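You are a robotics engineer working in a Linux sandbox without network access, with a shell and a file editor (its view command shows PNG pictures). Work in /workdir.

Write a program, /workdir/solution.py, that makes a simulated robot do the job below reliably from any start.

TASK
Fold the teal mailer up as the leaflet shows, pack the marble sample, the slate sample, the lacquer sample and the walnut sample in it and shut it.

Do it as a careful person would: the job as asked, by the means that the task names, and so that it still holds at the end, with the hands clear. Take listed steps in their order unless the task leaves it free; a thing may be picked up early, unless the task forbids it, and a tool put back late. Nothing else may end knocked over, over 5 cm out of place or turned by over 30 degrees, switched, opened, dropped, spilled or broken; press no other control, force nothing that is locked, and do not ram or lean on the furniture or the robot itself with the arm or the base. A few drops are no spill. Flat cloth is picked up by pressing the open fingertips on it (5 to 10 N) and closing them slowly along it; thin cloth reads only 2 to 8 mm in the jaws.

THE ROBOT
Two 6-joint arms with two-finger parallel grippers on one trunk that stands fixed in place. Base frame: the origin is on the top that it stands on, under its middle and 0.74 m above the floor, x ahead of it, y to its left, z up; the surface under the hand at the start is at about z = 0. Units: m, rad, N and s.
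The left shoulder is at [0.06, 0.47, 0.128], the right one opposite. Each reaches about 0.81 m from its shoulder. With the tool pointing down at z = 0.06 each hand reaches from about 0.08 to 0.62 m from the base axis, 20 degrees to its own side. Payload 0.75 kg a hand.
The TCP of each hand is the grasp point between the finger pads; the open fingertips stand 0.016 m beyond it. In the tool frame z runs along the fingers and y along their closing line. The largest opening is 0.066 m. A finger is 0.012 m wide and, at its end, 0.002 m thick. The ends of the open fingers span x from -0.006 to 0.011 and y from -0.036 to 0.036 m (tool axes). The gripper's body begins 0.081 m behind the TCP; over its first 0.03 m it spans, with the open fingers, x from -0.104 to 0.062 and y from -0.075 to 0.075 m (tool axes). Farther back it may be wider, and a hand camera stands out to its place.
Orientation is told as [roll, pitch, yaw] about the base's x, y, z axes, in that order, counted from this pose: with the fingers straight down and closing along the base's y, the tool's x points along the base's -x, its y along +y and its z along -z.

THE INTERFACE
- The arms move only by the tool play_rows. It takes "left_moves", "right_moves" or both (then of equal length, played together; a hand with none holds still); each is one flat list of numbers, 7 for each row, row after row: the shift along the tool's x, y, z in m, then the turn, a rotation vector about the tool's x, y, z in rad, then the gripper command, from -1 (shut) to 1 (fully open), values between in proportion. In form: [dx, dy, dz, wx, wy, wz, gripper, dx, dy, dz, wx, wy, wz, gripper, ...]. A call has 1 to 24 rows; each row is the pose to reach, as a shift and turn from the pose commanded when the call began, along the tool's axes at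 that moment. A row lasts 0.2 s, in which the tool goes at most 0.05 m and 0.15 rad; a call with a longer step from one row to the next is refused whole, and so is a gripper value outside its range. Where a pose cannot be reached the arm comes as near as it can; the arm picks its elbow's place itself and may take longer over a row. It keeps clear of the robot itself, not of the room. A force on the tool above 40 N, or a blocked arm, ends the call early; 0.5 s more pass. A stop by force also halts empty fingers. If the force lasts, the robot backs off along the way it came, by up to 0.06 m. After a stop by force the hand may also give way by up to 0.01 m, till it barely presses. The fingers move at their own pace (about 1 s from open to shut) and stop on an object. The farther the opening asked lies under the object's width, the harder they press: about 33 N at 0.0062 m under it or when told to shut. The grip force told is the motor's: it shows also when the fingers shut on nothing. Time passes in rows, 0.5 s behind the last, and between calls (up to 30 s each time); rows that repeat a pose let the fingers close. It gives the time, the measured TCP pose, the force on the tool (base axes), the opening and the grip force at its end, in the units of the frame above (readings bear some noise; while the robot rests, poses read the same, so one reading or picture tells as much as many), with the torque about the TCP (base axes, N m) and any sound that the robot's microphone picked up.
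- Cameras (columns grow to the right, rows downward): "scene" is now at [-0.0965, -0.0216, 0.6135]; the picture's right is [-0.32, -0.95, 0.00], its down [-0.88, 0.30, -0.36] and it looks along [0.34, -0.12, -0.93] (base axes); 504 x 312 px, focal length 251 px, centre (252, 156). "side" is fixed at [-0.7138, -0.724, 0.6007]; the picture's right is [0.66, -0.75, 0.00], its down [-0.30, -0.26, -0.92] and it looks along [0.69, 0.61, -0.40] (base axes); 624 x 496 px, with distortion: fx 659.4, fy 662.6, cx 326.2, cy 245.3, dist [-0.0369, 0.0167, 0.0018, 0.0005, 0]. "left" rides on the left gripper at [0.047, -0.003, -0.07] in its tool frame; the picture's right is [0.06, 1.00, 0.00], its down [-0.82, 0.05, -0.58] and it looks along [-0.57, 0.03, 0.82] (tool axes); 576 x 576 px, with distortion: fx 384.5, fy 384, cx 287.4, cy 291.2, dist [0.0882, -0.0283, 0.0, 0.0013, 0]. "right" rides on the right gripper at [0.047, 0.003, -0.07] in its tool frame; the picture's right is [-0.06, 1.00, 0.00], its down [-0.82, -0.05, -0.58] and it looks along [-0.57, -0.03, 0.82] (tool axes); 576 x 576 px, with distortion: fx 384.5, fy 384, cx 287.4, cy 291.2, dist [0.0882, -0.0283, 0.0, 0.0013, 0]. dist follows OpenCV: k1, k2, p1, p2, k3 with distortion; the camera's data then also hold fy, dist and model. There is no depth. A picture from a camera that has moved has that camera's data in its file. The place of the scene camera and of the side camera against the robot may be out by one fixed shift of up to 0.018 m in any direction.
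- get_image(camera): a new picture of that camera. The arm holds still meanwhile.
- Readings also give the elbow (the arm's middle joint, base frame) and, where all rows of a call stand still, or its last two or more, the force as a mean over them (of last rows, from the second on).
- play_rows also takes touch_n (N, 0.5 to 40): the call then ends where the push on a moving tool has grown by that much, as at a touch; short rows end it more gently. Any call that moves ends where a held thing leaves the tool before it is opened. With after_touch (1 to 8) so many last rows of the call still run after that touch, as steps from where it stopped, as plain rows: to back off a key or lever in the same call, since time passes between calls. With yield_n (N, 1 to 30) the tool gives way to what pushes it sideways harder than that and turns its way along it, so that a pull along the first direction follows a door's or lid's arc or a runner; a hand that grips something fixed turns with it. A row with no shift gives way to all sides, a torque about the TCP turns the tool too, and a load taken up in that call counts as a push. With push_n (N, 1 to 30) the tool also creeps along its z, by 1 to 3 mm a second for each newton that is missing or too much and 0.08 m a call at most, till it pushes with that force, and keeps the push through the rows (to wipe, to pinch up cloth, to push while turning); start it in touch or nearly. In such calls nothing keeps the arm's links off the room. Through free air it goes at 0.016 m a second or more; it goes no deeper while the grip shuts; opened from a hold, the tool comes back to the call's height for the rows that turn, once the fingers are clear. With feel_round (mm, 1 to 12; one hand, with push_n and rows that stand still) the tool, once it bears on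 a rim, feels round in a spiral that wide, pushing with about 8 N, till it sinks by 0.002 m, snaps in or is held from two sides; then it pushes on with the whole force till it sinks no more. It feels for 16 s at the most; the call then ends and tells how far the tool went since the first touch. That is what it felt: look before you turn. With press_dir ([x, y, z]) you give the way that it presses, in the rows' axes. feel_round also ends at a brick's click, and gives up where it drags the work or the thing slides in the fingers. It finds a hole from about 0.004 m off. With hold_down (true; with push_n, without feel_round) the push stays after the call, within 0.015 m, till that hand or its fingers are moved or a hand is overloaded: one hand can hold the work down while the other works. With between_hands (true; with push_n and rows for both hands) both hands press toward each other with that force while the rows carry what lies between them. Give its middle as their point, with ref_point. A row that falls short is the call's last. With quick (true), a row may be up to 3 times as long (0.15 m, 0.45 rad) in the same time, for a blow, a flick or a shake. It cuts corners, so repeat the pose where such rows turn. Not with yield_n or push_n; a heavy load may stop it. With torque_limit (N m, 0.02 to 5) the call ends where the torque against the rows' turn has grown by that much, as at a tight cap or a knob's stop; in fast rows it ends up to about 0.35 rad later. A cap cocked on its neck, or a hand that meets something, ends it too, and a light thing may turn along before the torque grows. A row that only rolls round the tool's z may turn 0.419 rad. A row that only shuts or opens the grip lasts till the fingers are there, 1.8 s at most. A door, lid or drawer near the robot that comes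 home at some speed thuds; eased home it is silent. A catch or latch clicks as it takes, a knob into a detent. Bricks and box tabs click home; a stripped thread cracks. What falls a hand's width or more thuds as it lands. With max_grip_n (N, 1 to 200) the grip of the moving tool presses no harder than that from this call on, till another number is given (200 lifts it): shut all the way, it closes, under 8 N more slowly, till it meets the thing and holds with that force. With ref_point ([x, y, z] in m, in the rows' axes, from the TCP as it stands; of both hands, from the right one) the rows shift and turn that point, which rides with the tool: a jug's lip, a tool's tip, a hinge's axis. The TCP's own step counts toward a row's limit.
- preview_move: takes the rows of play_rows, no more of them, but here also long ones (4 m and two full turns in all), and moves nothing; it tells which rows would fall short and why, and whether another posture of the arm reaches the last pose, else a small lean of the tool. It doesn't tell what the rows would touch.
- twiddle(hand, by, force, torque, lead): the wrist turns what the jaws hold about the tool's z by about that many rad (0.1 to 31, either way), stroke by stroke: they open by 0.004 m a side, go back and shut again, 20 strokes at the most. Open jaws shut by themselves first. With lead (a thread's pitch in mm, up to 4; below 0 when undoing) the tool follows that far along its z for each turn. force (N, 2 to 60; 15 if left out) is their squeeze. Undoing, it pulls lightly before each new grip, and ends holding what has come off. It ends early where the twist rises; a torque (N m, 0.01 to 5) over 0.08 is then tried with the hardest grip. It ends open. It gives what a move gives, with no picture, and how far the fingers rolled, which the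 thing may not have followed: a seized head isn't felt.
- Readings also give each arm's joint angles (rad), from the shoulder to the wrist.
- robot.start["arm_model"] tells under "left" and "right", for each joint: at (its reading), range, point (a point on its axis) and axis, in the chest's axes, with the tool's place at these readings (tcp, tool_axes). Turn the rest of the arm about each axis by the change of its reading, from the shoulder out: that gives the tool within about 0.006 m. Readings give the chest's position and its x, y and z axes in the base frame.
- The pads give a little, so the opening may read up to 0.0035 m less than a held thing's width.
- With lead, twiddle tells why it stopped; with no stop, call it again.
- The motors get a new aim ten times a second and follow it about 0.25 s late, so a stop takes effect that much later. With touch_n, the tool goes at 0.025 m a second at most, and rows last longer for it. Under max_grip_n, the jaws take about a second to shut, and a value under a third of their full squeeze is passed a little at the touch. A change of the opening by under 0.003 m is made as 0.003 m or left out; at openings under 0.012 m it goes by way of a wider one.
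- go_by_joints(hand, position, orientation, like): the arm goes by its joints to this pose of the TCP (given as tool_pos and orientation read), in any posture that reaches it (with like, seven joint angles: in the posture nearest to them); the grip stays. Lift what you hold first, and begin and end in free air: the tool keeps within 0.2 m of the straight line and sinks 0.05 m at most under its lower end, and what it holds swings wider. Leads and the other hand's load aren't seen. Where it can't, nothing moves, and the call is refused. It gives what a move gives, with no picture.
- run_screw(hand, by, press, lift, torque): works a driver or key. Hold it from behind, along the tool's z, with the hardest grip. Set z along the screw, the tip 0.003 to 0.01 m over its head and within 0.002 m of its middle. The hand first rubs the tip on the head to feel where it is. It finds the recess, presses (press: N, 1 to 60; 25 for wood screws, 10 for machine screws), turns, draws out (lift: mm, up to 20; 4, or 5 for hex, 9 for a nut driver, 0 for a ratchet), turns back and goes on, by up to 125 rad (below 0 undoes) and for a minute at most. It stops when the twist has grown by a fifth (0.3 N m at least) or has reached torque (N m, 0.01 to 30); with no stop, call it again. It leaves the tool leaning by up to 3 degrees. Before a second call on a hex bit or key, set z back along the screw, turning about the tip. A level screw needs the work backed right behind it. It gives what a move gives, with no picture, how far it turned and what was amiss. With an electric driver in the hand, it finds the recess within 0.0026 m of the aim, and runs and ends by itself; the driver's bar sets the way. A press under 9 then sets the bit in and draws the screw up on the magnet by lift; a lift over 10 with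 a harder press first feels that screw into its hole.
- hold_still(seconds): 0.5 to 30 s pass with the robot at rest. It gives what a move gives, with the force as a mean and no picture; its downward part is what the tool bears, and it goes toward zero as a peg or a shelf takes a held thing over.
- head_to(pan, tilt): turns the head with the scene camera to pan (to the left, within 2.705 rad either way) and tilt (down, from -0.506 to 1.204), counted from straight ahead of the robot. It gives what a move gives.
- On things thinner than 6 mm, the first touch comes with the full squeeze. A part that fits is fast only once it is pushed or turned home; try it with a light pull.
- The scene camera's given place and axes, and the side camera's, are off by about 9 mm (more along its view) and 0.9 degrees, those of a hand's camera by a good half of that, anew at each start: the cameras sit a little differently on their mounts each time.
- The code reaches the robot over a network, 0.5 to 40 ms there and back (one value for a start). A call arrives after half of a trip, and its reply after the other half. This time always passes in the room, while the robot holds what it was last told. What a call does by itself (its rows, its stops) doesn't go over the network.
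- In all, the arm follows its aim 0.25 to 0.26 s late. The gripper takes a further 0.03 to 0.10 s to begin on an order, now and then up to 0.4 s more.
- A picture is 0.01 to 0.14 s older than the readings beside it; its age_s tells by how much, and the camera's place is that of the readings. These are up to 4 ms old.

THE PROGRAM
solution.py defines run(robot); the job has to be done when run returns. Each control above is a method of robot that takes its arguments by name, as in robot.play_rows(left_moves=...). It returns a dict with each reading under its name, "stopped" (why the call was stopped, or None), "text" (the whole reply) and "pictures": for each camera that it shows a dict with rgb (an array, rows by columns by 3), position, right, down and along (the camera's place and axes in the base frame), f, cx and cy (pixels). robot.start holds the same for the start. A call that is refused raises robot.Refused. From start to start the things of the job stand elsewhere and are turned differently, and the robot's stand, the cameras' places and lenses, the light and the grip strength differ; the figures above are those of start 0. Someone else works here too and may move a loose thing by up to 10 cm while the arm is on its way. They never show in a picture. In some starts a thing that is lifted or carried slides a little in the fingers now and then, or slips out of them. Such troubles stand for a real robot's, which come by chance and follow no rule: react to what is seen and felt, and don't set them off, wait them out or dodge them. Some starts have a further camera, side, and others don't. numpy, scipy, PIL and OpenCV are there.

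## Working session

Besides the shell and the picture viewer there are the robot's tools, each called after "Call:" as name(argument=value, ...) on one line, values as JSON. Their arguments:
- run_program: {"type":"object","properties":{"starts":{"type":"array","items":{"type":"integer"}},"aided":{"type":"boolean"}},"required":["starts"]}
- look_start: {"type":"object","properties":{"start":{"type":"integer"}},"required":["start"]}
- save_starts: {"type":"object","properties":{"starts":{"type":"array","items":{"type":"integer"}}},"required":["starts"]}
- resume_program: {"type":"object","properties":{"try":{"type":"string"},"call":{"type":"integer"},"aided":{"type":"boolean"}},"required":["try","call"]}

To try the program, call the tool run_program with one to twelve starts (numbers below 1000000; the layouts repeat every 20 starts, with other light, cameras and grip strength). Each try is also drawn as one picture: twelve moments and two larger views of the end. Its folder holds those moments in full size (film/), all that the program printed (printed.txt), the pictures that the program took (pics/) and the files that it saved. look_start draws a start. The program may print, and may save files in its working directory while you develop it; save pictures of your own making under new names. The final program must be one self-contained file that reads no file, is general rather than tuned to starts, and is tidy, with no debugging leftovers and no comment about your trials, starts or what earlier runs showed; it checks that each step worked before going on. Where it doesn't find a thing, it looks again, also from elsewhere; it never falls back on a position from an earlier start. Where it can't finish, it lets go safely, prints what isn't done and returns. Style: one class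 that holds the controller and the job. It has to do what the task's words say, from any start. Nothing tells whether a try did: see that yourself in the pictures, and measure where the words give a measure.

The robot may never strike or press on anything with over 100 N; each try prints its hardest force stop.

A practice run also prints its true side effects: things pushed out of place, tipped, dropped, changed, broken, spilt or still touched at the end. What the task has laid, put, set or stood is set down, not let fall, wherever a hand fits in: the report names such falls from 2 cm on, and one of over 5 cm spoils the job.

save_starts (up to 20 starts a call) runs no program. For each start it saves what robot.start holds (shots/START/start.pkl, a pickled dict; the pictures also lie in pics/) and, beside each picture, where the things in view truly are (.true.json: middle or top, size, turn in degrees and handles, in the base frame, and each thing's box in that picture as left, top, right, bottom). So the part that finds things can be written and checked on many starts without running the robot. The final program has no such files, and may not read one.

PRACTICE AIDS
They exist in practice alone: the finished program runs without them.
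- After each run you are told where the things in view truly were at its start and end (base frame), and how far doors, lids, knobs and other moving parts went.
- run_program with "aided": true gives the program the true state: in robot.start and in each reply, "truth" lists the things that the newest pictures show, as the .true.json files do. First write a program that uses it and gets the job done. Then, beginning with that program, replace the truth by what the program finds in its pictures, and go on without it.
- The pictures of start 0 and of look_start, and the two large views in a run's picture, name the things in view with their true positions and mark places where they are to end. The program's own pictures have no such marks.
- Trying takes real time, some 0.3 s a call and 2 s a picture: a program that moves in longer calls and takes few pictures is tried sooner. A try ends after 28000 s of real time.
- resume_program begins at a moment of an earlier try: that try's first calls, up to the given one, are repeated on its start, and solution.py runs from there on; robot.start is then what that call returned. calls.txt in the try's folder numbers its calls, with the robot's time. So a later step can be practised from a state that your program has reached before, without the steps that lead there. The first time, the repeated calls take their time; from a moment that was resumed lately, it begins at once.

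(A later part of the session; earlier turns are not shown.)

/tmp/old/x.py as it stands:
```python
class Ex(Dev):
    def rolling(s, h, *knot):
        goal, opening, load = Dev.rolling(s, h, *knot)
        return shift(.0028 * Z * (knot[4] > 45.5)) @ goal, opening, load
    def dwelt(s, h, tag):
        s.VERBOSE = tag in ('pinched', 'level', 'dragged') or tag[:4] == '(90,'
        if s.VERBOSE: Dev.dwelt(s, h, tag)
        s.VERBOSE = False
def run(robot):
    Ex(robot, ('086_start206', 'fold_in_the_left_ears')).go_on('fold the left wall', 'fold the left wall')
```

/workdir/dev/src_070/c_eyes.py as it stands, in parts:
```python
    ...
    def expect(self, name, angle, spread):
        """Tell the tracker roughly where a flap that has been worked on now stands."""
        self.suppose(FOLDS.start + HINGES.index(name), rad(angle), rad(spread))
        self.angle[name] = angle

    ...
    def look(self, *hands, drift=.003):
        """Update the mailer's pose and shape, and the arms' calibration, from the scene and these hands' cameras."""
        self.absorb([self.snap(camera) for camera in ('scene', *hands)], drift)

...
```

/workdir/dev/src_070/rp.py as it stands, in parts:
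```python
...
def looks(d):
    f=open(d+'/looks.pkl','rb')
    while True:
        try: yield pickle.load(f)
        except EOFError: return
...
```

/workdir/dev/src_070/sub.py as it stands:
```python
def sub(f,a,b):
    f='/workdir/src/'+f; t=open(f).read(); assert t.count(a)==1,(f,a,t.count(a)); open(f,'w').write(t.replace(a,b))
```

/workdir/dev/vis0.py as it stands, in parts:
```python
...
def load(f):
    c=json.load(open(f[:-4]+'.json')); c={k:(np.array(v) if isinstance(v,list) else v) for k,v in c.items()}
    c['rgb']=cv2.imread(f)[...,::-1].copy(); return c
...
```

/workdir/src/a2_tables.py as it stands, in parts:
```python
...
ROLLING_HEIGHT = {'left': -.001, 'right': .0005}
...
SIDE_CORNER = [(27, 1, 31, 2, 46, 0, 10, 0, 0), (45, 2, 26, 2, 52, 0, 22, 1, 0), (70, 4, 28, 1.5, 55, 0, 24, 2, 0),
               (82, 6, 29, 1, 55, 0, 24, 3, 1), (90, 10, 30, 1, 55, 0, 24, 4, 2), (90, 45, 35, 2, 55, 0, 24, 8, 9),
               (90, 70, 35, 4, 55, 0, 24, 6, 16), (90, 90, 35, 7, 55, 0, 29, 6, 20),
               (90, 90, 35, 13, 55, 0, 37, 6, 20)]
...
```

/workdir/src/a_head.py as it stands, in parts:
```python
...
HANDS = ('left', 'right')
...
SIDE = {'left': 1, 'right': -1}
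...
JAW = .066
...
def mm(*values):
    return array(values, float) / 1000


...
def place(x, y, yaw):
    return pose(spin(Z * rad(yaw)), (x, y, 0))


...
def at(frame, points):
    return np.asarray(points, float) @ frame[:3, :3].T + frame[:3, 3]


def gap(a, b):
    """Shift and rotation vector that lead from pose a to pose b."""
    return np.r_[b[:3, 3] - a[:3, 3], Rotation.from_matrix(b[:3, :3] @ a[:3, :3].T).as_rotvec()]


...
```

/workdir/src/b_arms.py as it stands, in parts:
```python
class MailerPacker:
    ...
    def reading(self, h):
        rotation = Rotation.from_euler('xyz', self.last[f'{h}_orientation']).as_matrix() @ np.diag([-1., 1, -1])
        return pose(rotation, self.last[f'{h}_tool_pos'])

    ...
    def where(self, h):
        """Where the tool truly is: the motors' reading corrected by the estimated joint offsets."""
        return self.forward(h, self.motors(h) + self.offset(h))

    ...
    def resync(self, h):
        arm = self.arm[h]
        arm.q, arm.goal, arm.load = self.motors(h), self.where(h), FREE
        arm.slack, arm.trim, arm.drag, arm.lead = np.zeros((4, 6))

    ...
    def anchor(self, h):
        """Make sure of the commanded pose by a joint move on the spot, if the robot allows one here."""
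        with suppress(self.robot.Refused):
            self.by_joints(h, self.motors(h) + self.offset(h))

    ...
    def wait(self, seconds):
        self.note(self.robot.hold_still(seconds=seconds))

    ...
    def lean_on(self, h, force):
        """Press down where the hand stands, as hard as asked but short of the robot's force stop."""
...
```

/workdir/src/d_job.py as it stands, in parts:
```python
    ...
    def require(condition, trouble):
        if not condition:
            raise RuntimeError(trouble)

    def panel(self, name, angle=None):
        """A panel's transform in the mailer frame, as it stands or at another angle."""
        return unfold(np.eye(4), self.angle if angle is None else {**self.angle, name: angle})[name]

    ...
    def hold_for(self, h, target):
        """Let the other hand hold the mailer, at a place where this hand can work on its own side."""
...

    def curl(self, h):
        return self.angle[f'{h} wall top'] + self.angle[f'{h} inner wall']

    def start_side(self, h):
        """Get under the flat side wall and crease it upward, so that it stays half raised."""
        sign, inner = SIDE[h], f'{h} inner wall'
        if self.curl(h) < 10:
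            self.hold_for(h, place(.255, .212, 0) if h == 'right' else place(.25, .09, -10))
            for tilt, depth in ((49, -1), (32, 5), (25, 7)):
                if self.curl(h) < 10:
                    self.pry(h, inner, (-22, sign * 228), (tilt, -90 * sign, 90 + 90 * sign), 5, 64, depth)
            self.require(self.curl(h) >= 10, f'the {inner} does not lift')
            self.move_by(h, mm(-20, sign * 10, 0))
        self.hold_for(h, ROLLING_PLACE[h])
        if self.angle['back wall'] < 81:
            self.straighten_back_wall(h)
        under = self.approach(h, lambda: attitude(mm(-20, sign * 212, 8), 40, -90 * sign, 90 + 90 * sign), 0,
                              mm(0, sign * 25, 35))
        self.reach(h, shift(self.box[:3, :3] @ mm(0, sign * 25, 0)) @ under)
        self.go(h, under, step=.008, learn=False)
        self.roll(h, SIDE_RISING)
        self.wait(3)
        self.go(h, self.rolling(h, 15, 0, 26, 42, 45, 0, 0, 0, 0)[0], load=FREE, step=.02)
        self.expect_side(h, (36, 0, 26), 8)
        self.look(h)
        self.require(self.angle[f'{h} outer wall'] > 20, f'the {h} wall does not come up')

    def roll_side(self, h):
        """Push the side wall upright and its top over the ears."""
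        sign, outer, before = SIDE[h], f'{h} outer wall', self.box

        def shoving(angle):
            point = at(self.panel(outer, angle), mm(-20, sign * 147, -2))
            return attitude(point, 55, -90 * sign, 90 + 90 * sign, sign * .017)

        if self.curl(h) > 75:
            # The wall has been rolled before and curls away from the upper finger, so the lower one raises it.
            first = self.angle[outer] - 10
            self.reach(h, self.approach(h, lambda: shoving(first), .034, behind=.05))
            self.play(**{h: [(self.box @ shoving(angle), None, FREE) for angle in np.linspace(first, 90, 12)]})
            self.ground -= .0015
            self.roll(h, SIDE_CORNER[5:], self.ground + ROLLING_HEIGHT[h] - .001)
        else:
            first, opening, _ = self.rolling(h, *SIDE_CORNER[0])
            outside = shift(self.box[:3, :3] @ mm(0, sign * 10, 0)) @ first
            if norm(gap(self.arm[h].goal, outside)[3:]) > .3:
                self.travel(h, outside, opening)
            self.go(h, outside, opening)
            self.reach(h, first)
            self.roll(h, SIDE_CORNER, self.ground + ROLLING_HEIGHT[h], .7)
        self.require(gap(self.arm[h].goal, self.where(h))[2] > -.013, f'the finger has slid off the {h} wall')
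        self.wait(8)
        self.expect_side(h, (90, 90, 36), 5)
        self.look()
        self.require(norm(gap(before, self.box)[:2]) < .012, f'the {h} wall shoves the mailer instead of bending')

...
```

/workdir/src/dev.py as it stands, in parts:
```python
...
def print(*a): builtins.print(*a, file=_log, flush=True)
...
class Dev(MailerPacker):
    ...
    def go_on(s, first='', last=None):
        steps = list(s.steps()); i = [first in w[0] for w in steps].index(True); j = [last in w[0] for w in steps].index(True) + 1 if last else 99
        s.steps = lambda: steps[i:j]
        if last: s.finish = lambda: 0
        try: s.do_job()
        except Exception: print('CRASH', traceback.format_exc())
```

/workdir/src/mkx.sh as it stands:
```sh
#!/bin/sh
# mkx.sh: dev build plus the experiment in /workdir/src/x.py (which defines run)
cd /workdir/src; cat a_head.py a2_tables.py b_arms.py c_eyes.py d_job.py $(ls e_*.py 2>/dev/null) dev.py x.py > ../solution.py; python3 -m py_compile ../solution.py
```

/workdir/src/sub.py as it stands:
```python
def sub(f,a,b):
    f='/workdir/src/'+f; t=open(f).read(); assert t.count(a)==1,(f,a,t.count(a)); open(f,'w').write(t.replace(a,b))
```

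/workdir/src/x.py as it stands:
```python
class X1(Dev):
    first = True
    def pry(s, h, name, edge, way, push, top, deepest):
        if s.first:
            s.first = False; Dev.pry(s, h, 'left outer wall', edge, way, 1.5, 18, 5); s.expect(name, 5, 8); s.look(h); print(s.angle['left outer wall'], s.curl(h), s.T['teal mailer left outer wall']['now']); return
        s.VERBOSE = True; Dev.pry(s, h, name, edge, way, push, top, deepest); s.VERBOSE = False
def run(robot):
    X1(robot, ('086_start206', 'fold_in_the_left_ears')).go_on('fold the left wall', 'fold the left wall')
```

Call:
resume_program(try="086_start206", call=460, aided=true)

```text
start 206: the program ran to its end; ended at 775 s after 135 calls; force stops 0; side effects: mailer front is still touched; picture: runs/092_start206/film.png
truly, at the start (base frame, m): teal mailer middle [0.119, 0.174, 0.002], turned -118.0 degrees; marble sample middle [0.074, -0.129, 0.014], turned -96.0 degrees; teal mailer inside top [0.123, 0.172, 0.003], turned -118.0 degrees; slate sample middle [0.154, -0.221, 0.014], turned -96.0 degrees; lacquer sample middle [0.061, -0.206, 0.014], turned -102.0 degrees; walnut sample middle [0.167, -0.144, 0.014], turned -102.0 degrees; teal mailer tuck flap middle [0.359, 0.046, 0.002], turned to -0.0 degrees (shut 90.0, open 0.0); teal mailer lid middle [0.282, 0.087, 0.002], turned to -0.0 degrees (shut 90.0, open 0.0); blue pyjama top middle [0.324, -0.4, 0.029], its own corners (two of the hem, then the upper outer ends) [[0.372, -0.42, 0.002], [0.306, -0.414, 0.001], [0.238, -0.42, 0.001], [0.389, -0.362, 0.001]], the middle of its top edge [0.269, -0.385, 0.022], 20% lying open; mailer leaflet middle [0.524, 0.154, 0.133], turned -90.0 degrees; teal mailer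 right lid wing middle [0.231, -0.011, 0.002], turned to 0.0 degrees (shut 90.0, open 0.0); teal mailer left lid wing middle [0.335, 0.184, 0.002], turned to 0.0 degrees (shut 90.0, open 0.0); teal mailer back wall middle [0.202, 0.13, 0.002], turned to -0.0 degrees (shut 90.0, open 0.0); teal mailer right back ear middle [0.143, 0.023, 0.002], turned to 0.0 degrees (shut 90.0, open 0.0); teal mailer left back ear middle [0.258, 0.239, 0.002], turned to 0.0 degrees (shut 90.0, open 0.0); teal mailer right outer wall middle [0.058, 0.059, 0.002], turned to 0.0 degrees (shut 90.0, open 0.0)
truly, at the end (base frame, m): teal mailer middle [0.246, 0.091, 0.002], turned -99.0 degrees; marble sample middle [0.074, -0.129, 0.014], turned -96.0 degrees; teal mailer inside top [0.25, 0.091, 0.003], turned -99.0 degrees; slate sample middle [0.154, -0.221, 0.014], turned -96.0 degrees; lacquer sample middle [0.061, -0.206, 0.014], turned -102.0 degrees; walnut sample middle [0.167, -0.144, 0.014], turned -102.0 degrees; teal mailer front wall middle [0.185, 0.1, 0.033], turned to 89.8 degrees (shut 90.0, open 0.0); teal mailer left wall top middle [0.261, 0.185, 0.065], turned to 77.7 degrees (shut 90.0, open 0.0); teal mailer right front ear middle [0.198, 0.002, 0.032], turned to 89.6 degrees (shut 90.0, open 0.0); teal mailer left front ear middle [0.227, 0.19, 0.032], turned to 89.6 degrees (shut 90.0, open 0.0); teal mailer left inner wall middle [0.26, 0.181, 0.035], turned to 101.5 degrees (shut 90.0, open 0.0); teal mailer left outer wall middle [0.261, 0.188, 0.033], turned to 89.7 degrees (shut 90.0, open 0.0); teal mailer right inner wall middle [0.232, 0.001, 0.035], turned to 99.2 degrees (shut 90.0, open 0.0); teal mailer right wall top middle [0.232, -0.003, 0.065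], turned to 80.1 degrees (shut 90.0, open 0.0); teal mailer right outer wall middle [0.231, -0.006, 0.033], turned to 89.6 degrees (shut 90.0, open 0.0); teal mailer left back ear middle [0.295, 0.18, 0.032], turned to 89.6 degrees (shut 90.0, open 0.0)
truly, parts that move: teal mailer tuck flap turns from 90 (shut) to 0 (open) degrees: -0 at the start, -0 to -0 on the way, -0 at the end; teal mailer lid turns from 90 (shut) to 0 (open) degrees: -0 at the start, -0 to 0.6 on the way, 0.6 at the end; teal mailer right lid wing turns from 90 (shut) to 0 (open) degrees: 0 at the start, 0 to 1.3 on the way, 1.3 at the end; teal mailer left lid wing turns from 90 (shut) to 0 (open) degrees: 0 at the start, 0 to 0.2 on the way, 0.2 at the end; teal mailer back wall turns from 90 (shut) to 0 (open) degrees: -0 at the start, -0 to 88.8 on the way, 88.8 at the end; teal mailer right back ear turns from 90 (shut) to 0 (open) degrees: 0 at the start, 0 to 89.5 on the way, 89.5 at the end; teal mailer left back ear turns from 90 (shut) to 0 (open) degrees: 0 at the start, 0 to 90.8 on the way, 89.6 at the end; teal mailer right outer wall turns from 90 (shut) to 0 (open) degrees: 0 at the start, 0 to 89.6 on the way, 89.6 at the end
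```

```bash
cd /workdir; cut -c1-200 runs/092_start206/log.txt | head -70
```

```text
L 464 carry<hold_for [250  91 -10] e [ 2.3 -2.7  0.2] s73  
L 471 approach<pry [248  89 -10] e [ 1.3 -2.6  0. ] s75 l80  
  bear bear<pry z 0.9 l tip [-22.  220.5  26.4] err [ 0.  0. -0.] F 21 w 64.2
  at 478 slid l tip [-19.8 218.5  27.4] err [2.1 5.8 0.8] F 18 w 65.2
  at 479 slid l tip [-19.3 217.8  27.2] err [2.5 7.1 0.6] F 24 w 65.2
  at 480 slid l tip [-18.7 210.5  27.8] err [3.2 1.9 1.2] F 9 w 66.0
  at 481 slid l tip [-18.8 210.4  27.4] err [3.1 3.8 0.8] F 16 w 65.2
  at 482 slid l tip [-18.8 210.4  27.4] err [3.1 5.7 0.8] F 19 w 65.2
  at 483 slid l tip [-18.6 210.   27.4] err [3.2 7.4 0.8] F 23 w 65.2
  at 484 slid l tip [-17.8 208.6  27.5] err [3.9 7.9 1. ] F 19 w 66.0
L 488 pry<pry [248  86 -10] e [ 1.3 -2.4  0.4] s76 l87  
L 490 pry<start_side [248  86 -10] e [ 1.7 -2.9  0.5] s77 l86  
1.0106811279046746 -1.6243820470682238 0.8
  route approach<pry left cost 0.0 ends 16 26
L 493 approach<pry [249  86 -10] e [ 2.  -2.2  0.5] s75 l93  
  bear bear<pry z 0.9 l tip [-24.8 213.9  18.9] err [ 0.  0. -0.] F 17 w 64.8
  at 501 slid l tip [-22.3 207.3  19.8] err [-0.3  1.4  0.8] F 18 w 66.0 {} box [-2.   2.2 -0.5]
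  at 504 slid l tip [-21.9 204.2  20. ] err [0.1 0.2 0.9] F 12 w 66.0 {} box [-2.   2.2 -0.5]
  at 507 slid l tip [-21.5 204.   19.9] err [0.5 2.  0.8] F 21 w 66.0 {} box [-2.   2.  -0.5]
  at 510 slid l tip [-21.1 203.6  19.8] err [0.8 3.6 0.8] F 21 w 66.0 {} box [-2.   2.  -0.5]
  at 513 slid l tip [-19.7 203.   19.7] err [2.2 4.9 0.7] F 21 w 66.0 {} box [-1.7  1.1 -0.7]
  at 516 slid l tip [-18.9 202.6  19.2] err [3.  6.5 0.3] F 22 w 66.0 {} box [-1.7  0.6 -0.8]
  at 519 slid l tip [-17.9 202.2  19.4] err [3.9 8.1 0.5] F 23 w 66.0 {} box [-1.7  0.3 -1.1]
L 524 pry<pry [248  82 -11] e [ 1.4 -3.   0.4] s73 l90 liwa 29(+0) 
L 529 carry<hold_for [250  93  -9] e [ 2.  -3.   0.1] s73  
L 535 approach<start_side [250  92  -8] e [ 1.8 -3.   0.4] s71 l91  
  at 541 (0, 6, 42) lift 0.0 l tip [-17.7 201.6  31.9] err [ 0.4 -1.  -1.1] F 3 w 0.0
  at 542 (20, 11, 50) lift 0.0 l tip [-17.7 170.2  69.3] err [ 0.5 -1.4 -0.5] F 4 w 0.0
  at 543 (50, 12, 52) lift 0.0 l tip [-18.6 126.7  92.4] err [-0.4  0.4 -2.3] F 3 w 0.0
  at 544 (70, 12, 52) lift 0.0 l tip [-19.   92.2  98.3] err [-0.8 -0.5 -0.5] F 4 w 0.0
L 548 start_side<fold_side [249  91  -9] e [ 1.9 -2.5  0.5] s74 l85 liwa 36(-5) lowa 30(+1) 
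  at 556 (45, 2, 26) lift -0.4 l tip [-20.4 156.9  42.8] err [-0.9  0.6 -0.7] F 2 w 22.8
  at 557 (70, 4, 28) lift 0.1 l tip [-19.5 130.1  58.5] err [ 0.5  0.3 -0.8] F 3 w 22.8
  at 558 (82, 6, 29) lift 0.3 l tip [-19.9 115.2  62.6] err [ 0.1  0.2 -0.2] F 4 w 22.8
  at 559 (90, 10, 30) lift -0.0 l tip [-19.9 104.7  63.8] err [0.1 0.2 0.7] F 5 w 22.8
  at 560 (90, 45, 35) lift -0.0 l tip [-19.8  99.6  62.1] err [0.2 0.9 0.8] F 17 w 23.8
  at 561 (90, 70, 35) lift -0.0 l tip [-21.5  95.8  53.2] err [-1.3  0.9 -3.9] F 12 w 24.6
  at 562 (90, 90, 35) lift -0.0 l tip [-21.8  92.4  46.8] err [-1.6 -1.2 -2.6] F 20 w 30.2
  at 563 (90, 90, 35) lift -0.0 l tip [-23.3  89.7  39.7] err [-3.  -1.3 -3.1] F 20 w 36.8
L 565 roll_side<fold_side [249  90  -9] e [ 1.9 -1.6 -0.2] s74 lowa 88(+1) lwat 84(+5) lfe 89(-6) liwa 58(-22) lbe 89(-2) 
  !! 566 roll<fold_side stopped in row 6 (left hand): the held thing left the tool
  at 567 (90, 89, 37) lift 0.0 l tip [-23.3  91.3  43.7] err [-5.8  0.4 -6.8] F 6 w 23.2
  at 568 (90, 88, 42) lift 0.0 l tip [-16.5  86.   46. ] err [-3.6 -1.7 -3.4] F 7 w 25.6
  at 569 (90, 88, 50) lift 0.0 l tip [-10.   79.8  34. ] err [ 0.4 -1.3  0.8] F 9 w 36.8
  !! 570 roll<fold_side stopped in row 6 (left hand): the held thing left the tool
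  at 571 (90, 90, 68) lift 0.0 l tip [-9.4 86.9 32. ] err [ 0.3 -1.6 -0.6] F 2 w 23.6
  !! 573 reach<pinch_side stopped in row 1 (left hand): the held thing left the tool
  at 576 trimmed l tip [-10.2  87.4  32. ] err [-0.6 -1.2 -0.6] F 4 w 23.2
  at 577 pinched l tip [-10.5  91.2  36.5] err [-0.9 -4.1  0.9] F 7 w 13.2
  at 578 level l tip [-10.4  93.7  34.6] err [-0.8 -1.4  2.1] F 12 w 8.4
  at 579 dragged l tip [-11.   94.3  22.5] err [-1.2 -0.8  0.1] F 16 w 9.0
  at 584 trimmed l tip [-9.4 96.2 32.6] err [0.2 1.  0.1] F 6 w 15.0
  at 585 pinched l tip [-10.6  91.5  34.9] err [-1.  -3.8 -0.7] F 9 w 13.6
  at 586 level l tip [-11.1  94.1  33.2] err [-1.4 -1.   0.7] F 9 w 8.4
  !! 587 pinch_side<fold_side heard: click, click
  at 587 dragged l tip [-11.1  94.5  24.3] err [-1.5 -0.4  1.8] F 22 w 8.8
L 593 fold_side [249  89  -9] e [ 2.6 -1.6  0. ] s72 l85 lwat 78(+4) liwa 102(-3) 
MARK fold_the_left_wall call 594 t 774.3
MARK take_the_hands_away call 595 t 775.3
The mailer is packed and shut.
```

```bash
cd /workdir/src; sed -i 's/edge, way, 1.5, 18, 5)/edge, way, 2.5, 30, 3)/' x.py; sed -i "s/^def run/    def roll_side(s, h): s.clicks = 2; s.pinch_side = s.roll = lambda *a: 0\ndef run/" x.py; ./mkx.sh
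```

```text
(no output)
```

Call:
resume_program(try="086_start206", call=460, aided=true)

```text
start 206: the program ran to its end; ended at 713 s after 93 calls; force stops 0; side effects: mailer front is still touched; picture: runs/093_start206/film.png
truly, at the start (base frame, m): teal mailer middle [0.119, 0.174, 0.002], turned -118.0 degrees; marble sample middle [0.074, -0.129, 0.014], turned -96.0 degrees; teal mailer inside top [0.123, 0.172, 0.003], turned -118.0 degrees; slate sample middle [0.154, -0.221, 0.014], turned -96.0 degrees; lacquer sample middle [0.061, -0.206, 0.014], turned -102.0 degrees; walnut sample middle [0.167, -0.144, 0.014], turned -102.0 degrees; teal mailer tuck flap middle [0.359, 0.046, 0.002], turned to -0.0 degrees (shut 90.0, open 0.0); teal mailer lid middle [0.282, 0.087, 0.002], turned to -0.0 degrees (shut 90.0, open 0.0); blue pyjama top middle [0.324, -0.4, 0.029], its own corners (two of the hem, then the upper outer ends) [[0.372, -0.42, 0.002], [0.306, -0.414, 0.001], [0.238, -0.42, 0.001], [0.389, -0.362, 0.001]], the middle of its top edge [0.269, -0.385, 0.022], 20% lying open; mailer leaflet middle [0.524, 0.154, 0.133], turned -90.0 degrees; teal mailer right lid wing middle [0.231, -0.011, 0.002], turned to 0.0 degrees (shut 90.0, open 0.0); teal mailer left lid wing middle [0.335, 0.184, 0.002], turned to 0.0 degrees (shut 90.0, open 0.0); teal mailer back wall middle [0.202, 0.13, 0.002], turned to -0.0 degrees (shut 90.0, open 0.0); teal mailer right back ear middle [0.143, 0.023, 0.002], turned to 0.0 degrees (shut 90.0, open 0.0); teal mailer left back ear middle [0.258, 0.239, 0.002], turned to 0.0 degrees (shut 90.0, open 0.0); teal mailer right outer wall middle [0.058, 0.059, 0.002], turned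 to 0.0 degrees (shut 90.0, open 0.0)
truly, at the end (base frame, m): teal mailer middle [0.247, 0.093, 0.002], turned -99.0 degrees; marble sample middle [0.074, -0.129, 0.014], turned -96.0 degrees; teal mailer inside top [0.251, 0.092, 0.003], turned -99.0 degrees; slate sample middle [0.154, -0.221, 0.014], turned -96.0 degrees; lacquer sample middle [0.061, -0.206, 0.014], turned -102.0 degrees; walnut sample middle [0.167, -0.144, 0.014], turned -102.0 degrees; teal mailer front wall middle [0.186, 0.102, 0.033], turned to 89.6 degrees (shut 90.0, open 0.0); teal mailer left inner wall middle [0.274, 0.259, 0.068], turned to 32.2 degrees (shut 90.0, open 0.0); teal mailer right front ear middle [0.198, 0.004, 0.032], turned to 89.6 degrees (shut 90.0, open 0.0); teal mailer left wall top middle [0.272, 0.245, 0.037], turned to 4.5 degrees (shut 90.0, open 0.0); teal mailer right inner wall middle [0.233, 0.002, 0.035], turned to 99.2 degrees (shut 90.0, open 0.0); teal mailer right wall top middle [0.232, -0.001, 0.065], turned to 80.1 degrees (shut 90.0, open 0.0); teal mailer right outer wall middle [0.232, -0.005, 0.033], turned to 89.6 degrees (shut 90.0, open 0.0); teal mailer left outer wall middle [0.267, 0.216, 0.018], turned to 31.9 degrees (shut 90.0, open 0.0); teal mailer left front ear middle [0.229, 0.194, 0.032], turned to 84.3 degrees (shut 90.0, open 0.0); teal mailer left back ear middle [0.297, 0.183, 0.032], turned to 85.7 degrees (shut 90.0, open 0.0)
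truly, parts that move: teal mailer tuck flap turns from 90 (shut) to 0 (open) degrees: -0 at the start, -0 to -0 on the way, -0 at the end; teal mailer lid turns from 90 (shut) to 0 (open) degrees: -0 at the start, -0 to 0.6 on the way, 0.6 at the end; teal mailer right lid wing turns from 90 (shut) to 0 (open) degrees: 0 at the start, 0 to 1.3 on the way, 1.3 at the end; teal mailer left lid wing turns from 90 (shut) to 0 (open) degrees: 0 at the start, 0 to 0.2 on the way, 0.2 at the end; teal mailer back wall turns from 90 (shut) to 0 (open) degrees: -0 at the start, -0 to 88.8 on the way, 88.8 at the end; teal mailer right back ear turns from 90 (shut) to 0 (open) degrees: 0 at the start, 0 to 89.5 on the way, 89.5 at the end; teal mailer left back ear turns from 90 (shut) to 0 (open) degrees: 0 at the start, 0 to 85.7 on the way, 85.7 at the end; teal mailer right outer wall turns from 90 (shut) to 0 (open) degrees: 0 at the start, 0 to 89.6 on the way, 89.6 at the end
```

```bash
cd /workdir; cut -c1-200 runs/093_start206/log.txt | tail -n +10 | head -40
```

```text
L 487 pry<pry [248  86 -10] e [ 1.2 -2.8  0.2] s75 l81  
L 489 pry<start_side [248  86 -10] e [ 1.3 -3.   0.2] s75 l83  
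0.6958731710629018 -1.1155377660000356 0.3
  route approach<pry left cost 0.0 ends 26 26
L 492 approach<pry [248  86 -10] e [ 1.6 -2.2  0.1] s76 l93  
  bear bear<pry z 1.0 l tip [-23.1 215.1  18.9] err [0.  0.1 0. ] F 15 w 65.0
  at 501 slid l tip [-21.7 205.4  19.7] err [ 0.2 -0.6  0.6] F 10 w 66.0 {} box [-1.6  2.1 -0.1]
  at 504 slid l tip [-21.3 204.1  19.6] err [0.6 0.1 0.5] F 11 w 66.0 {} box [-1.8  2.  -0.4]
  at 507 slid l tip [-19.7 203.8  19.8] err [2.1 1.8 0.7] F 13 w 66.0 {} box [-1.8  2.  -0.4]
  at 510 slid l tip [-19.3 203.6  19.8] err [2.6 3.6 0.7] F 15 w 66.0 {} box [-1.8  1.8 -0.4]
  at 513 slid l tip [-19.  203.1  19.5] err [2.8 5.  0.5] F 17 w 66.0 {} box [-1.8  1.3 -0.3]
  at 516 slid l tip [-18.5 202.7  19.5] err [3.3 6.6 0.5] F 17 w 66.0 {} box [-1.8  1.  -0.4]
  at 519 slid l tip [-17.3 202.2  19.3] err [4.4 8.1 0.3] F 19 w 66.0 {} box [-1.6  0.4 -0.7]
L 524 pry<pry [248  83 -11] e [ 1.6 -2.8  0.3] s74 l92 liwa 26(+3) 
L 530 carry<hold_for [250  91  -9] e [ 1.7 -3.9  0.5] s75  
L 536 approach<start_side [250  91  -9] e [ 2.3 -2.7  0.3] s69 l88  
  at 540 (0, 6, 42) lift 0.0 l tip [-17.3 202.3  31.6] err [ 0.8 -0.4 -1.3] F 5 w 0.0
  at 541 (20, 11, 50) lift 0.0 l tip [-17.7 171.2  68.4] err [ 0.3 -0.4 -1.4] F 4 w 0.0
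  at 542 (50, 12, 52) lift 0.0 l tip [-18.5 126.8  93.6] err [-0.4  0.6 -1.1] F 3 w 0.0
  at 543 (70, 12, 52) lift 0.0 l tip [-18.8  93.5  98.3] err [-0.7  0.8 -0.4] F 4 w 0.0
L 547 start_side<fold_side [250  91  -9] e [ 2.1 -2.4  0.1] s75 l50 liwa 32(-2) lwat 4(-0) lowa 32(-1) 
L 552 fold_side [250  90  -9] e [ 2.1 -2.8  0. ] s57 l50 liwa 32(+66) lwat 4(+77) lowa 32(+59) lfe 84(+6) 
CRASH Traceback (most recent call last):
  File "solution.py", line 1801, in go_on
    try: s.do_job()
         ~~~~~~~~^^
  File "solution.py", line 1709, in do_job
    while waiting and self.attempt(*waiting[0]):
                      ~~~~~~~~~~~~^^^^^^^^^^^^^
  File "solution.py", line 1796, in attempt
    ok = MailerPacker.attempt(s, words, step, *rest); s.mark(re.sub(r'\W+', '_', words)); return ok
                                                      ~~~~~~^^^^^^^^^^^^^^^^^^^^^^^^^^^^
  File "solution.py", line 1794, in mark
    pickle.dump(d, open('state_%s.pkl' % name, 'wb')); print('MARK', name, 'call', s.n, 't', s.last['time_s'])
    ~~~~~~~~~~~^^^^^^^^^^^^^^^^^^^^^^^^^^^^^^^^^^^^^^
AttributeError: Can't get local object 'X1.roll_side.<locals>.<lambda>'
```

```bash
cd /workdir/src; cat > x.py <<'E'
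class X1(Dev):
    def pry(s, *a):
        s.VERBOSE = True; Dev.pry(s, *a); s.VERBOSE = False
def run(robot):
    s = X1(robot, ('090_start306', 'fold_in_the_left_ears')); s.n = 486
    f = open('/workdir/runs/090_start306/looks.pkl', 'rb')
    while (L := pickle.load(f))['n'] != 486: pass
    P = L['prior']; s.state, s.doubt, s.angle, s.box = P['state'], P['doubt'], P['angle'], P['box']
    s.wait(.5)
    for h in HANDS: s.resync(h); s.arm[h].aim = s.reading(h); s.arm[h].opening = JAW * (h == 'left'); s.anchor(h)
    s.lean_on('right', 18); s.expect('left outer wall', 1, 3); s.look('left'); print('curl', s.curl('left'))
    pry = s.pry; count = []
    def skip_first(*a):
        count.append(0)
        if len(count) > 1: pry(*a)
    s.pry = skip_first; s.mark = lambda n: 0
    s.go_on('fold the left wall', 'fold the left wall')
E
./mkx.sh
```

```text
(no output)
```

Call:
resume_program(try="090_start306", call=486, aided=true)

```text
start 306: the program ran to its end; ended at 780 s after 102 calls; force stops 1, the hardest at 40 N; side effects: mailer front is still touched; picture: runs/094_start306/film.png
truly, at the start (base frame, m): teal mailer middle [0.119, 0.174, 0.002], turned -118.0 degrees; marble sample middle [0.074, -0.129, 0.014], turned -96.0 degrees; teal mailer inside top [0.123, 0.172, 0.003], turned -118.0 degrees; slate sample middle [0.154, -0.221, 0.014], turned -96.0 degrees; lacquer sample middle [0.061, -0.206, 0.014], turned -102.0 degrees; walnut sample middle [0.167, -0.144, 0.014], turned -102.0 degrees; blue pyjama top middle [0.324, -0.4, 0.029], its own corners (two of the hem, then the upper outer ends) [[0.372, -0.42, 0.002], [0.306, -0.414, 0.001], [0.238, -0.42, 0.001], [0.389, -0.362, 0.001]], the middle of its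 top edge [0.269, -0.385, 0.022], 20% lying open; teal mailer tuck flap middle [0.359, 0.046, 0.002], turned to -0.0 degrees (shut 90.0, open 0.0); teal mailer lid middle [0.282, 0.087, 0.002], turned to -0.0 degrees (shut 90.0, open 0.0); mailer leaflet middle [0.524, 0.154, 0.133], turned -90.0 degrees; teal mailer left lid wing middle [0.335, 0.184, 0.002], turned to 0.0 degrees (shut 90.0, open 0.0); teal mailer back wall middle [0.202, 0.13, 0.002], turned to -0.0 degrees (shut 90.0, open 0.0); teal mailer right lid wing middle [0.231, -0.011, 0.002], turned to 0.0 degrees (shut 90.0, open 0.0); teal mailer left back ear middle [0.258, 0.239, 0.002], turned to 0.0 degrees (shut 90.0, open 0.0); teal mailer right back ear middle [0.143, 0.023, 0.002], turned to 0.0 degrees (shut 90.0, open 0.0); teal mailer left outer wall middle [0.18, 0.289, 0.002], turned to 0.0 degrees (shut 90.0, open 0.0)
truly, at the end (base frame, m): teal mailer middle [0.248, 0.084, 0.002], turned -101.0 degrees; marble sample middle [0.074, -0.129, 0.014], turned -96.0 degrees; teal mailer inside top [0.252, 0.083, 0.003], turned -101.0 degrees; slate sample middle [0.154, -0.221, 0.014], turned -96.0 degrees; lacquer sample middle [0.061, -0.206, 0.014], turned -102.0 degrees; walnut sample middle [0.167, -0.144, 0.014], turned -102.0 degrees; teal mailer front wall middle [0.188, 0.096, 0.033], turned to 90.5 degrees (shut 90.0, open 0.0); teal mailer left wall top middle [0.267, 0.177, 0.065], turned to 83.9 degrees (shut 90.0, open 0.0); teal mailer right front ear middle [0.197, -0.003, 0.031], turned to 89.6 degrees (shut 90.0, open 0.0); teal mailer left front ear middle [0.234, 0.184, 0.031], turned to 89.6 degrees (shut 90.0, open 0.0); teal mailer left inner wall middle [0.266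, 0.173, 0.034], turned to 95.4 degrees (shut 90.0, open 0.0); teal mailer left outer wall middle [0.268, 0.18, 0.033], turned to 89.6 degrees (shut 90.0, open 0.0); teal mailer right inner wall middle [0.23, -0.006, 0.035], turned to 99.0 degrees (shut 90.0, open 0.0); teal mailer right wall top middle [0.23, -0.01, 0.065], turned to 80.2 degrees (shut 90.0, open 0.0); teal mailer right outer wall middle [0.229, -0.013, 0.033], turned to 89.6 degrees (shut 90.0, open 0.0); teal mailer left back ear middle [0.301, 0.17, 0.032], turned to 89.5 degrees (shut 90.0, open 0.0)
truly, parts that move: teal mailer tuck flap turns from 90 (shut) to 0 (open) degrees: -0 at the start, -1.2 to 0.5 on the way, -1 at the end; teal mailer lid turns from 90 (shut) to 0 (open) degrees: -0 at the start, -6.1 to 1.5 on the way, 0.5 at the end; teal mailer left lid wing turns from 90 (shut) to 0 (open) degrees: 0 at the start, 0 to 0.3 on the way, 0.2 at the end; teal mailer back wall turns from 90 (shut) to 0 (open) degrees: -0 at the start, -0 to 149.5 on the way, 88.6 at the end; teal mailer right lid wing turns from 90 (shut) to 0 (open) degrees: 0 at the start, 0 to 4.6 on the way, 1.3 at the end; teal mailer left back ear turns from 90 (shut) to 0 (open) degrees: 0 at the start, -16.1 to 153.2 on the way, 89.5 at the end; teal mailer right back ear turns from 90 (shut) to 0 (open) degrees: 0 at the start, -35.1 to 154.1 on the way, 89.5 at the end; teal mailer left outer wall turns from 90 (shut) to 0 (open) degrees: 0 at the start, 0 to 90.9 on the way, 89.6 at the end
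```

```bash
cd /workdir; cut -c1-200 runs/094_start306/log.txt | head -70
```

```text
L 494  [249  85 -10] e [ 0.4 -2.4  0.3] s72 l86  
curl 0.5800727593134156
  route approach<pry left cost 0.0 ends 24 26
L 500 approach<pry [249  86 -10] e [ 1.1 -1.6  0.3] s73 l94  
  bear bear<pry z 0.8 l tip [-24.1 214.   18.9] err [-0.1  0.1  0.1] F 19 w 64.3
  at 509 slid l tip [-21.8 210.7  19.4] err [0.1 4.7 0.5] F 27 w 65.5 {'lowa': 2.9} box [-1.1  1.4 -0.3]
  at 512 slid l tip [-20.8 204.3  19.8] err [1.2 0.5 0.8] F 15 w 65.7 {} box [-1.1  1.4 -0.3]
  at 515 slid l tip [-20.9 204.   19.6] err [1.1 2.  0.6] F 19 w 65.4 {} box [-1.1  1.1 -0.4]
  at 518 slid l tip [-20.6 203.8  19.5] err [1.3 3.9 0.5] F 22 w 65.5 {} box [-1.1  1.1 -0.4]
  at 521 slid l tip [-21.  197.4  20. ] err [ 1.  -0.5  0.9] F 15 w 65.7 {} box [-1.1  0.9 -0.2]
  at 524 slid l tip [-21.  194.8  19.8] err [ 1.1 -1.1  0.7] F 12 w 65.5 {} box [-1.1  0.9 -0.2]
  at 527 slid l tip [-20.9 194.3  19.7] err [1.1 0.5 0.6] F 17 w 65.4 {} box [-1.1  0.9 -0.2]
L 532 pry<pry [248  84 -10] e [ 0.4 -2.1 -0.2] s73 l90 liwa 6(+7) lwat 6(-7) lowa 19(-0) 
L 536 carry<hold_for [250  88 -10] e [ 0.9 -3.5  0.7] s56 liwa 1(+12) lwat 0(-2) lowa 6(+9) 
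L 542 approach<start_side [250  88 -10] e [ 1.4 -3.8  0.6] s72 l85 liwa 1(+8) 
  at 547 (0, 6, 42) lift 0.0 l tip [-14.7 208.6  29.4] err [ 3.3  5.8 -3.4] F 7 w 0.0
  at 548 (20, 11, 50) lift 0.0 l tip [-18.4 171.5  66.8] err [-0.2 -0.1 -3. ] F 4 w 0.0
  at 549 (50, 12, 52) lift 0.0 l tip [-19.5 126.6  91. ] err [-1.3  0.3 -3.7] F 3 w 0.0
  at 550 (70, 12, 52) lift 0.0 l tip [-19.4  93.9  95.3] err [-1.2  1.1 -3.4] F 7 w 0.0
L 554 start_side<fold_side [249  85 -11] e [ 0.5 -1.9  0.2] s66 l71 liwa -11(+24) lwat 1(-12) lowa 48(-4) lfe 87(-6) 
  at 560 (45, 2, 26) lift -0.4 l tip [-18.3 156.   42. ] err [ 1.1 -0.3 -1.3] F 2 w 22.9
  at 561 (70, 4, 28) lift 0.5 l tip [-20.5 128.5  58.3] err [-0.5 -1.3 -1.5] F 3 w 22.8
  at 562 (82, 6, 29) lift 0.9 l tip [-20.7 113.5  60.9] err [-0.6 -1.6 -2.4] F 3 w 22.8
  at 563 (90, 10, 30) lift 1.7 l tip [-21.6 105.4  60.4] err [-1.5  0.8 -4.3] F 4 w 22.6
  at 564 (90, 45, 35) lift 1.7 l tip [-20.7 102.7  60.3] err [-0.6  4.  -2.7] F 22 w 23.4
  at 565 (90, 70, 35) lift 1.7 l tip [-20.1  97.9  57.3] err [-0.1  3.2 -1.6] F 23 w 24.9
  at 566 (90, 90, 35) lift 1.7 l tip [-19.4  96.1  51.8] err [0.6 2.6 0.6] F 33 w 30.7
  !! 567 roll<roll_side stopped in row 4 (left hand): the force on the tool passed its limit at 40 N (the readings are from after the stop)
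  at 568 (90, 90, 35) lift 1.7 l tip [-18.3  92.   46.5] err [1.6 1.3 1.9] F 11 w 39.4
L 570 roll_side<fold_side [250  81 -12] e [ 0.6 -1.2  0.1] s67 lwat 100(-12) lowa 90(-1) lfe 91(-9) liwa 26(+10) 
  !! 571 roll<fold_side stopped in row 6 (left hand): the held thing left the tool
  at 572 (90, 89, 37) lift 0.0 l tip [-21.1  88.9  48.2] err [-3.7 -1.8 -2.4] F 5 w 24.8
  at 573 (90, 88, 42) lift 0.0 l tip [-16.3  87.   46. ] err [-3.4 -0.7 -3.5] F 8 w 24.4
  at 574 (90, 88, 50) lift 0.0 l tip [-8.8 80.  33. ] err [ 1.5 -1.2 -0.2] F 8 w 37.0
  at 575 (90, 90, 68) lift 0.0 l tip [-8.6 87.4 31.3] err [ 1.1 -1.2 -1.3] F 5 w 22.6
  at 579 trimmed l tip [-10.4  88.1  31.7] err [-0.8 -0.6 -1. ] F 7 w 22.5
  at 580 pinched l tip [-10.4  92.7  34.7] err [-0.8 -2.6 -0.9] F 7 w 13.7
  at 581 level l tip [-10.3  95.2  32.9] err [-0.6  0.   0.5] F 11 w 8.5
  !! 582 pinch_side<fold_side heard: click, click
  at 582 dragged l tip [-10.   95.6  23.4] err [-0.3  0.5  0.9] F 18 w 9.0
L 588 fold_side [249  82 -12] e [ 1.1 -1.3 -0.1] s67 l94 lwat 84(-2) liwa 95(+3) 
The mailer is packed and shut.
```

```bash
cd /workdir/src; PYTHONPATH=. python3 - <<'E'
from sub import sub
sub('d_job.py', '''    def curl(self, h):
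        return self.angle[f'{h} wall top'] + self.angle[f'{h} inner wall']

''', '')
sub('d_job.py', '''        if self.curl(h) < 10:
            self.hold_for(h, place(.255, .212, 0) if h == 'right' else place(.25, .09, -10))
            for tilt, depth in ((49, -1), (32, 5), (25, 7)):
                if self.curl(h) < 10:
                    self.pry(h, inner, (-22, sign * 228), (tilt, -90 * sign, 90 + 90 * sign), 5, 64, depth)
            self.require(self.curl(h) >= 10, f'the {inner} does not lift')
''', '''
        def flat():
            return at(self.panel(inner), mm(0, sign * 228, 0))[2] < .011

        if flat():
            self.hold_for(h, place(.255, .212, 0) if h == 'right' else place(.25, .09, -10))
            for tilt, depth in ((49, -1), (32, 1), (32, 5)):
                if flat():
                    self.pry(h, inner, (-22, sign * 228), (tilt, -90 * sign, 90 + 90 * sign), 5, 64, depth)
            self.require(not flat(), f'the {inner} does not lift')
''')
sub('d_job.py', '''        sign, outer, before = SIDE[h], f'{h} outer wall', self.box
''', '''        sign, outer, before = SIDE[h], f'{h} outer wall', self.box
        curl = self.angle[f'{h} wall top'] + self.angle[f'{h} inner wall']
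''')
sub('d_job.py', "        if self.curl(h) > 75:\n", "        if curl > 75:\n")
sub('d_job.py', '''            self.roll(h, SIDE_CORNER, self.ground + ROLLING_HEIGHT[h], .7)
        self.require(gap(self.arm[h].goal, self.where(h))[2] > -.013, f'the finger has slid off the {h} wall')
''', '''            self.roll(h, SIDE_CORNER, self.ground + ROLLING_HEIGHT[h] + .002 * (curl < 15), .7)
        if gap(self.arm[h].goal, self.where(h))[2] < -.013:
            self.ground += .0015
            raise RuntimeError(f'the finger has slid off the {h} wall')
''')
E
cat > x.py <<'E'
class X1(Dev):
    once = True
    def roll(s, h, table, height=0., heed=0.):
        if table is SIDE_CORNER and s.once: s.once = False; height -= .0045
        Dev.roll(s, h, table, height, heed)
def run(robot):
    s = X1(robot, ('090_start306', 'fold_in_the_left_ears')); s.n = 486
    f = open('/workdir/runs/090_start306/looks.pkl', 'rb')
    while (L := pickle.load(f))['n'] != 486: pass
    P = L['prior']; s.state, s.doubt, s.angle, s.box = P['state'], P['doubt'], P['angle'], P['box']
    s.wait(.5)
    for h in HANDS: s.resync(h); s.arm[h].aim = s.reading(h); s.arm[h].opening = JAW * (h == 'left'); s.anchor(h)
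    s.lean_on('right', 18); s.expect('left outer wall', 1, 3); s.look('left')
    pry = s.pry; count = []
    def skip_first(*a):
        count.append(0)
        if len(count) > 1: pry(*a)
    s.pry = skip_first; s.mark = lambda n: 0
    s.go_on('fold the left wall', 'fold the left wall')
E
./mkx.sh
```

```text
(no output)
```

Call:
resume_program(try="090_start306", call=486, aided=true)

```text
start 306: the program ran to its end; ended at 777 s after 86 calls; force stops 2, the hardest at 43 N; side effects: mailer front is still touched; picture: runs/095_start306/film.png
truly, at the start (base frame, m): teal mailer middle [0.119, 0.174, 0.002], turned -118.0 degrees; marble sample middle [0.074, -0.129, 0.014], turned -96.0 degrees; teal mailer inside top [0.123, 0.172, 0.003], turned -118.0 degrees; slate sample middle [0.154, -0.221, 0.014], turned -96.0 degrees; lacquer sample middle [0.061, -0.206, 0.014], turned -102.0 degrees; walnut sample middle [0.167, -0.144, 0.014], turned -102.0 degrees; blue pyjama top middle [0.324, -0.4, 0.029], its own corners (two of the hem, then the upper outer ends) [[0.372, -0.42, 0.002], [0.306, -0.414, 0.001], [0.238, -0.42, 0.001], [0.389, -0.362, 0.001]], the middle of its top edge [0.269, -0.385, 0.022], 20% lying open; teal mailer tuck flap middle [0.359, 0.046, 0.002], turned to -0.0 degrees (shut 90.0, open 0.0); teal mailer lid middle [0.282, 0.087, 0.002], turned to -0.0 degrees (shut 90.0, open 0.0); mailer leaflet middle [0.524, 0.154, 0.133], turned -90.0 degrees; teal mailer left lid wing middle [0.335, 0.184, 0.002], turned to 0.0 degrees (shut 90.0, open 0.0); teal mailer back wall middle [0.202, 0.13, 0.002], turned to -0.0 degrees (shut 90.0, open 0.0); teal mailer right lid wing middle [0.231, -0.011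, 0.002], turned to 0.0 degrees (shut 90.0, open 0.0); teal mailer left back ear middle [0.258, 0.239, 0.002], turned to 0.0 degrees (shut 90.0, open 0.0); teal mailer right back ear middle [0.143, 0.023, 0.002], turned to 0.0 degrees (shut 90.0, open 0.0); teal mailer left outer wall middle [0.18, 0.289, 0.002], turned to 0.0 degrees (shut 90.0, open 0.0)
truly, at the end (base frame, m): teal mailer middle [0.249, 0.082, 0.002], turned -101.0 degrees; marble sample middle [0.074, -0.129, 0.014], turned -96.0 degrees; teal mailer inside top [0.253, 0.082, 0.003], turned -101.0 degrees; slate sample middle [0.154, -0.221, 0.014], turned -96.0 degrees; lacquer sample middle [0.061, -0.206, 0.014], turned -102.0 degrees; walnut sample middle [0.167, -0.144, 0.014], turned -102.0 degrees; teal mailer front wall middle [0.188, 0.094, 0.033], turned to 90.0 degrees (shut 90.0, open 0.0); teal mailer left wall top middle [0.267, 0.176, 0.065], turned to 82.9 degrees (shut 90.0, open 0.0); teal mailer right front ear middle [0.198, -0.004, 0.032], turned to 89.6 degrees (shut 90.0, open 0.0); teal mailer left front ear middle [0.233, 0.182, 0.032], turned to 89.5 degrees (shut 90.0, open 0.0); teal mailer left inner wall middle [0.266, 0.172, 0.034], turned to 96.4 degrees (shut 90.0, open 0.0); teal mailer left outer wall middle [0.267, 0.179, 0.033], turned to 89.6 degrees (shut 90.0, open 0.0); teal mailer right inner wall middle [0.232, -0.007, 0.035], turned to 98.9 degrees (shut 90.0, open 0.0); teal mailer right wall top middle [0.231, -0.011, 0.065], turned to 80.3 degrees (shut 90.0, open 0.0); teal mailer right outer wall middle [0.23, -0.014, 0.033], turned to 89.6 degrees (shut 90.0, open 0.0); teal mailer left back ear middle [0.301, 0.169, 0.032], turned to 89.5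 degrees (shut 90.0, open 0.0)
truly, parts that move: teal mailer tuck flap turns from 90 (shut) to 0 (open) degrees: -0 at the start, -0 to -0 on the way, -0 at the end; teal mailer lid turns from 90 (shut) to 0 (open) degrees: -0 at the start, -0 to -0 on the way, -0 at the end; teal mailer left lid wing turns from 90 (shut) to 0 (open) degrees: 0 at the start, 0 to 0.2 on the way, 0.2 at the end; teal mailer back wall turns from 90 (shut) to 0 (open) degrees: -0 at the start, -0 to 88.6 on the way, 88.6 at the end; teal mailer right lid wing turns from 90 (shut) to 0 (open) degrees: 0 at the start, 0 to 0 on the way, 0 at the end; teal mailer left back ear turns from 90 (shut) to 0 (open) degrees: 0 at the start, 0 to 109 on the way, 89.5 at the end; teal mailer right back ear turns from 90 (shut) to 0 (open) degrees: 0 at the start, 0 to 89.5 on the way, 89.5 at the end; teal mailer left outer wall turns from 90 (shut) to 0 (open) degrees: 0 at the start, 0 to 91 on the way, 89.6 at the end
```

```bash
cd /workdir; cut -c1-160 runs/095_start306/log.txt | head -90
```

```text
L 494  [248  85 -10] e [ 0.2 -2.8  0. ] s73 l87  
L 500 approach<pry [248  86 -10] e [ 0.9 -1.6  0.3] s75 l96  
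  bear bear<pry z 0.7 l tip [-23.8 213.9  18.8] err [-0.   0.   0.1] F 17 w 64.3
  at 506 slid l tip [-22.  210.9  19.5] err [-0.   4.8  0.7] F 12 w 65.7
  at 507 slid l tip [-21.5 208.1  19.7] err [0.5 4.1 0.9] F 23 w 65.7
  at 508 slid l tip [-22.6 197.8  19.9] err [-0.6 -4.2  1. ] F 6 w 65.5
  at 509 slid l tip [-22.5 197.6  19.7] err [-0.4 -2.4  0.8] F 11 w 65.3
  at 510 slid l tip [-22.3 197.4  19.6] err [-0.2 -0.5  0.7] F 15 w 65.3
L 515 pry<skip_first [247  84 -10] e [ 0.1 -2.1  0.1] s73 l90 liwa 6(+7) lwat 6(-8) lowa 16(+0) 
L 519 carry<hold_for [249  89 -10] e [ 0.9 -3.1  0.6] s57 liwa 1(+13) lwat 0(-1) lowa 4(+8) 
L 525 approach<start_side [249  88 -10] e [ 1.2 -3.3  0.6] s70 l84 liwa 1(+8) 
  at 530 (0, 6, 42) lift 0.0 l tip [-16.  207.5  31.1] err [ 1.9  4.7 -1.6] F 8 w 0.0
  at 531 (20, 11, 50) lift 0.0 l tip [-17.4 171.3  68.6] err [ 0.8 -0.3 -1.2] F 3 w 0.0
  at 532 (50, 12, 52) lift 0.0 l tip [-20.1 126.8  90.2] err [-1.9  0.5 -4.6] F 4 w 0.0
  at 533 (70, 12, 52) lift 0.0 l tip [-19.   94.5  95. ] err [-0.9  1.7 -3.7] F 7 w 0.0
L 537 start_side<fold_side [249  85 -11] e [ 0.9 -1.7 -0.1] s69 l35 liwa -15(+28) lwat 1(-13) lowa 48(-5) lfe 87(-6) 
  at 544 (45, 2, 26) lift -3.0 l tip [-19.5 155.9  40.8] err [-0.1 -0.4  0. ] F 1 w 22.9
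  at 545 (70, 4, 28) lift -3.0 l tip [-21.2 129.1  55.6] err [-1.2 -0.7 -0.6] F 4 w 22.8
  at 546 (82, 6, 29) lift -2.6 l tip [-20.9 114.2  59.3] err [-0.9 -0.8 -0.6] F 2 w 22.9
  at 547 (90, 10, 30) lift -2.4 l tip [-21.3 104.5  60.5] err [-1.3  0.  -0.2] F 6 w 22.6
  at 548 (90, 45, 35) lift -2.4 l tip [-20.1 102.1  59.9] err [-0.1  3.4  1. ] F 23 w 23.6
  at 549 (90, 70, 35) lift -2.4 l tip [-19.6  98.7  58.3] err [0.3 4.1 3.5] F 32 w 25.2
  at 550 (90, 90, 35) lift -2.4 l tip [-19.3  95.6  51.4] err [0.6 2.2 4.3] F 37 w 31.3
  !! 551 roll<roll stopped in row 5 (left hand): the force on the tool passed its limit at 41 N (the readings are from after the stop)
  at 552 (90, 90, 35) lift -2.4 l tip [-17.7  95.7  48.3] err [2.1 5.1 7.7] F 39 w 38.2
L 554 roll_side<fold_side [249  80 -12] e [ 0.9 -0.7 -0. ] s70 lwat 99(-12) lowa 91(-1) lfe 93(-12) liwa -4(+40) lbe 94(-5) 
  !! 555 roll<roll stopped in row 2 (left hand): the force on the tool passed its limit at 43 N (the readings are from after the stop)
  at 556 (90, 89, 37) lift 0.0 l tip [-16.9  88.3  51.4] err [ 0.3 -2.2  0.7] F 1 w 25.0
  at 557 (90, 88, 42) lift 0.0 l tip [-14.4  85.6  46.8] err [-1.6 -1.9 -2.6] F 8 w 25.0
  at 558 (90, 88, 50) lift 0.0 l tip [-10.5  79.7  31. ] err [ 0.1 -1.5 -2.2] F 6 w 36.4
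  at 559 (90, 90, 68) lift 0.0 l tip [-10.3  86.5  29.4] err [-0.4 -2.2 -3.1] F 3 w 22.6
  at 563 trimmed l tip [-10.7  88.6  32.1] err [-1.1 -0.  -0.6] F 7 w 22.1
  at 564 pinched l tip [-10.2  91.8  34.9] err [-0.7 -3.5 -0.7] F 7 w 13.7
  at 565 level l tip [-10.1  94.2  32.7] err [-0.5 -0.9  0.2] F 12 w 8.4
  !! 566 pinch_side<fold_side heard: click, click
  at 566 dragged l tip [-10.   94.7  22.1] err [-0.2 -0.4 -0.3] F 19 w 8.9
L 572 fold_side [250  81 -11] e [ 1.2 -1.  -0.2] s67 l75 lwat 83(-1) lfe 90(+1) liwa 96(+2) lbe 90(+0) 
The mailer is packed and shut.
```

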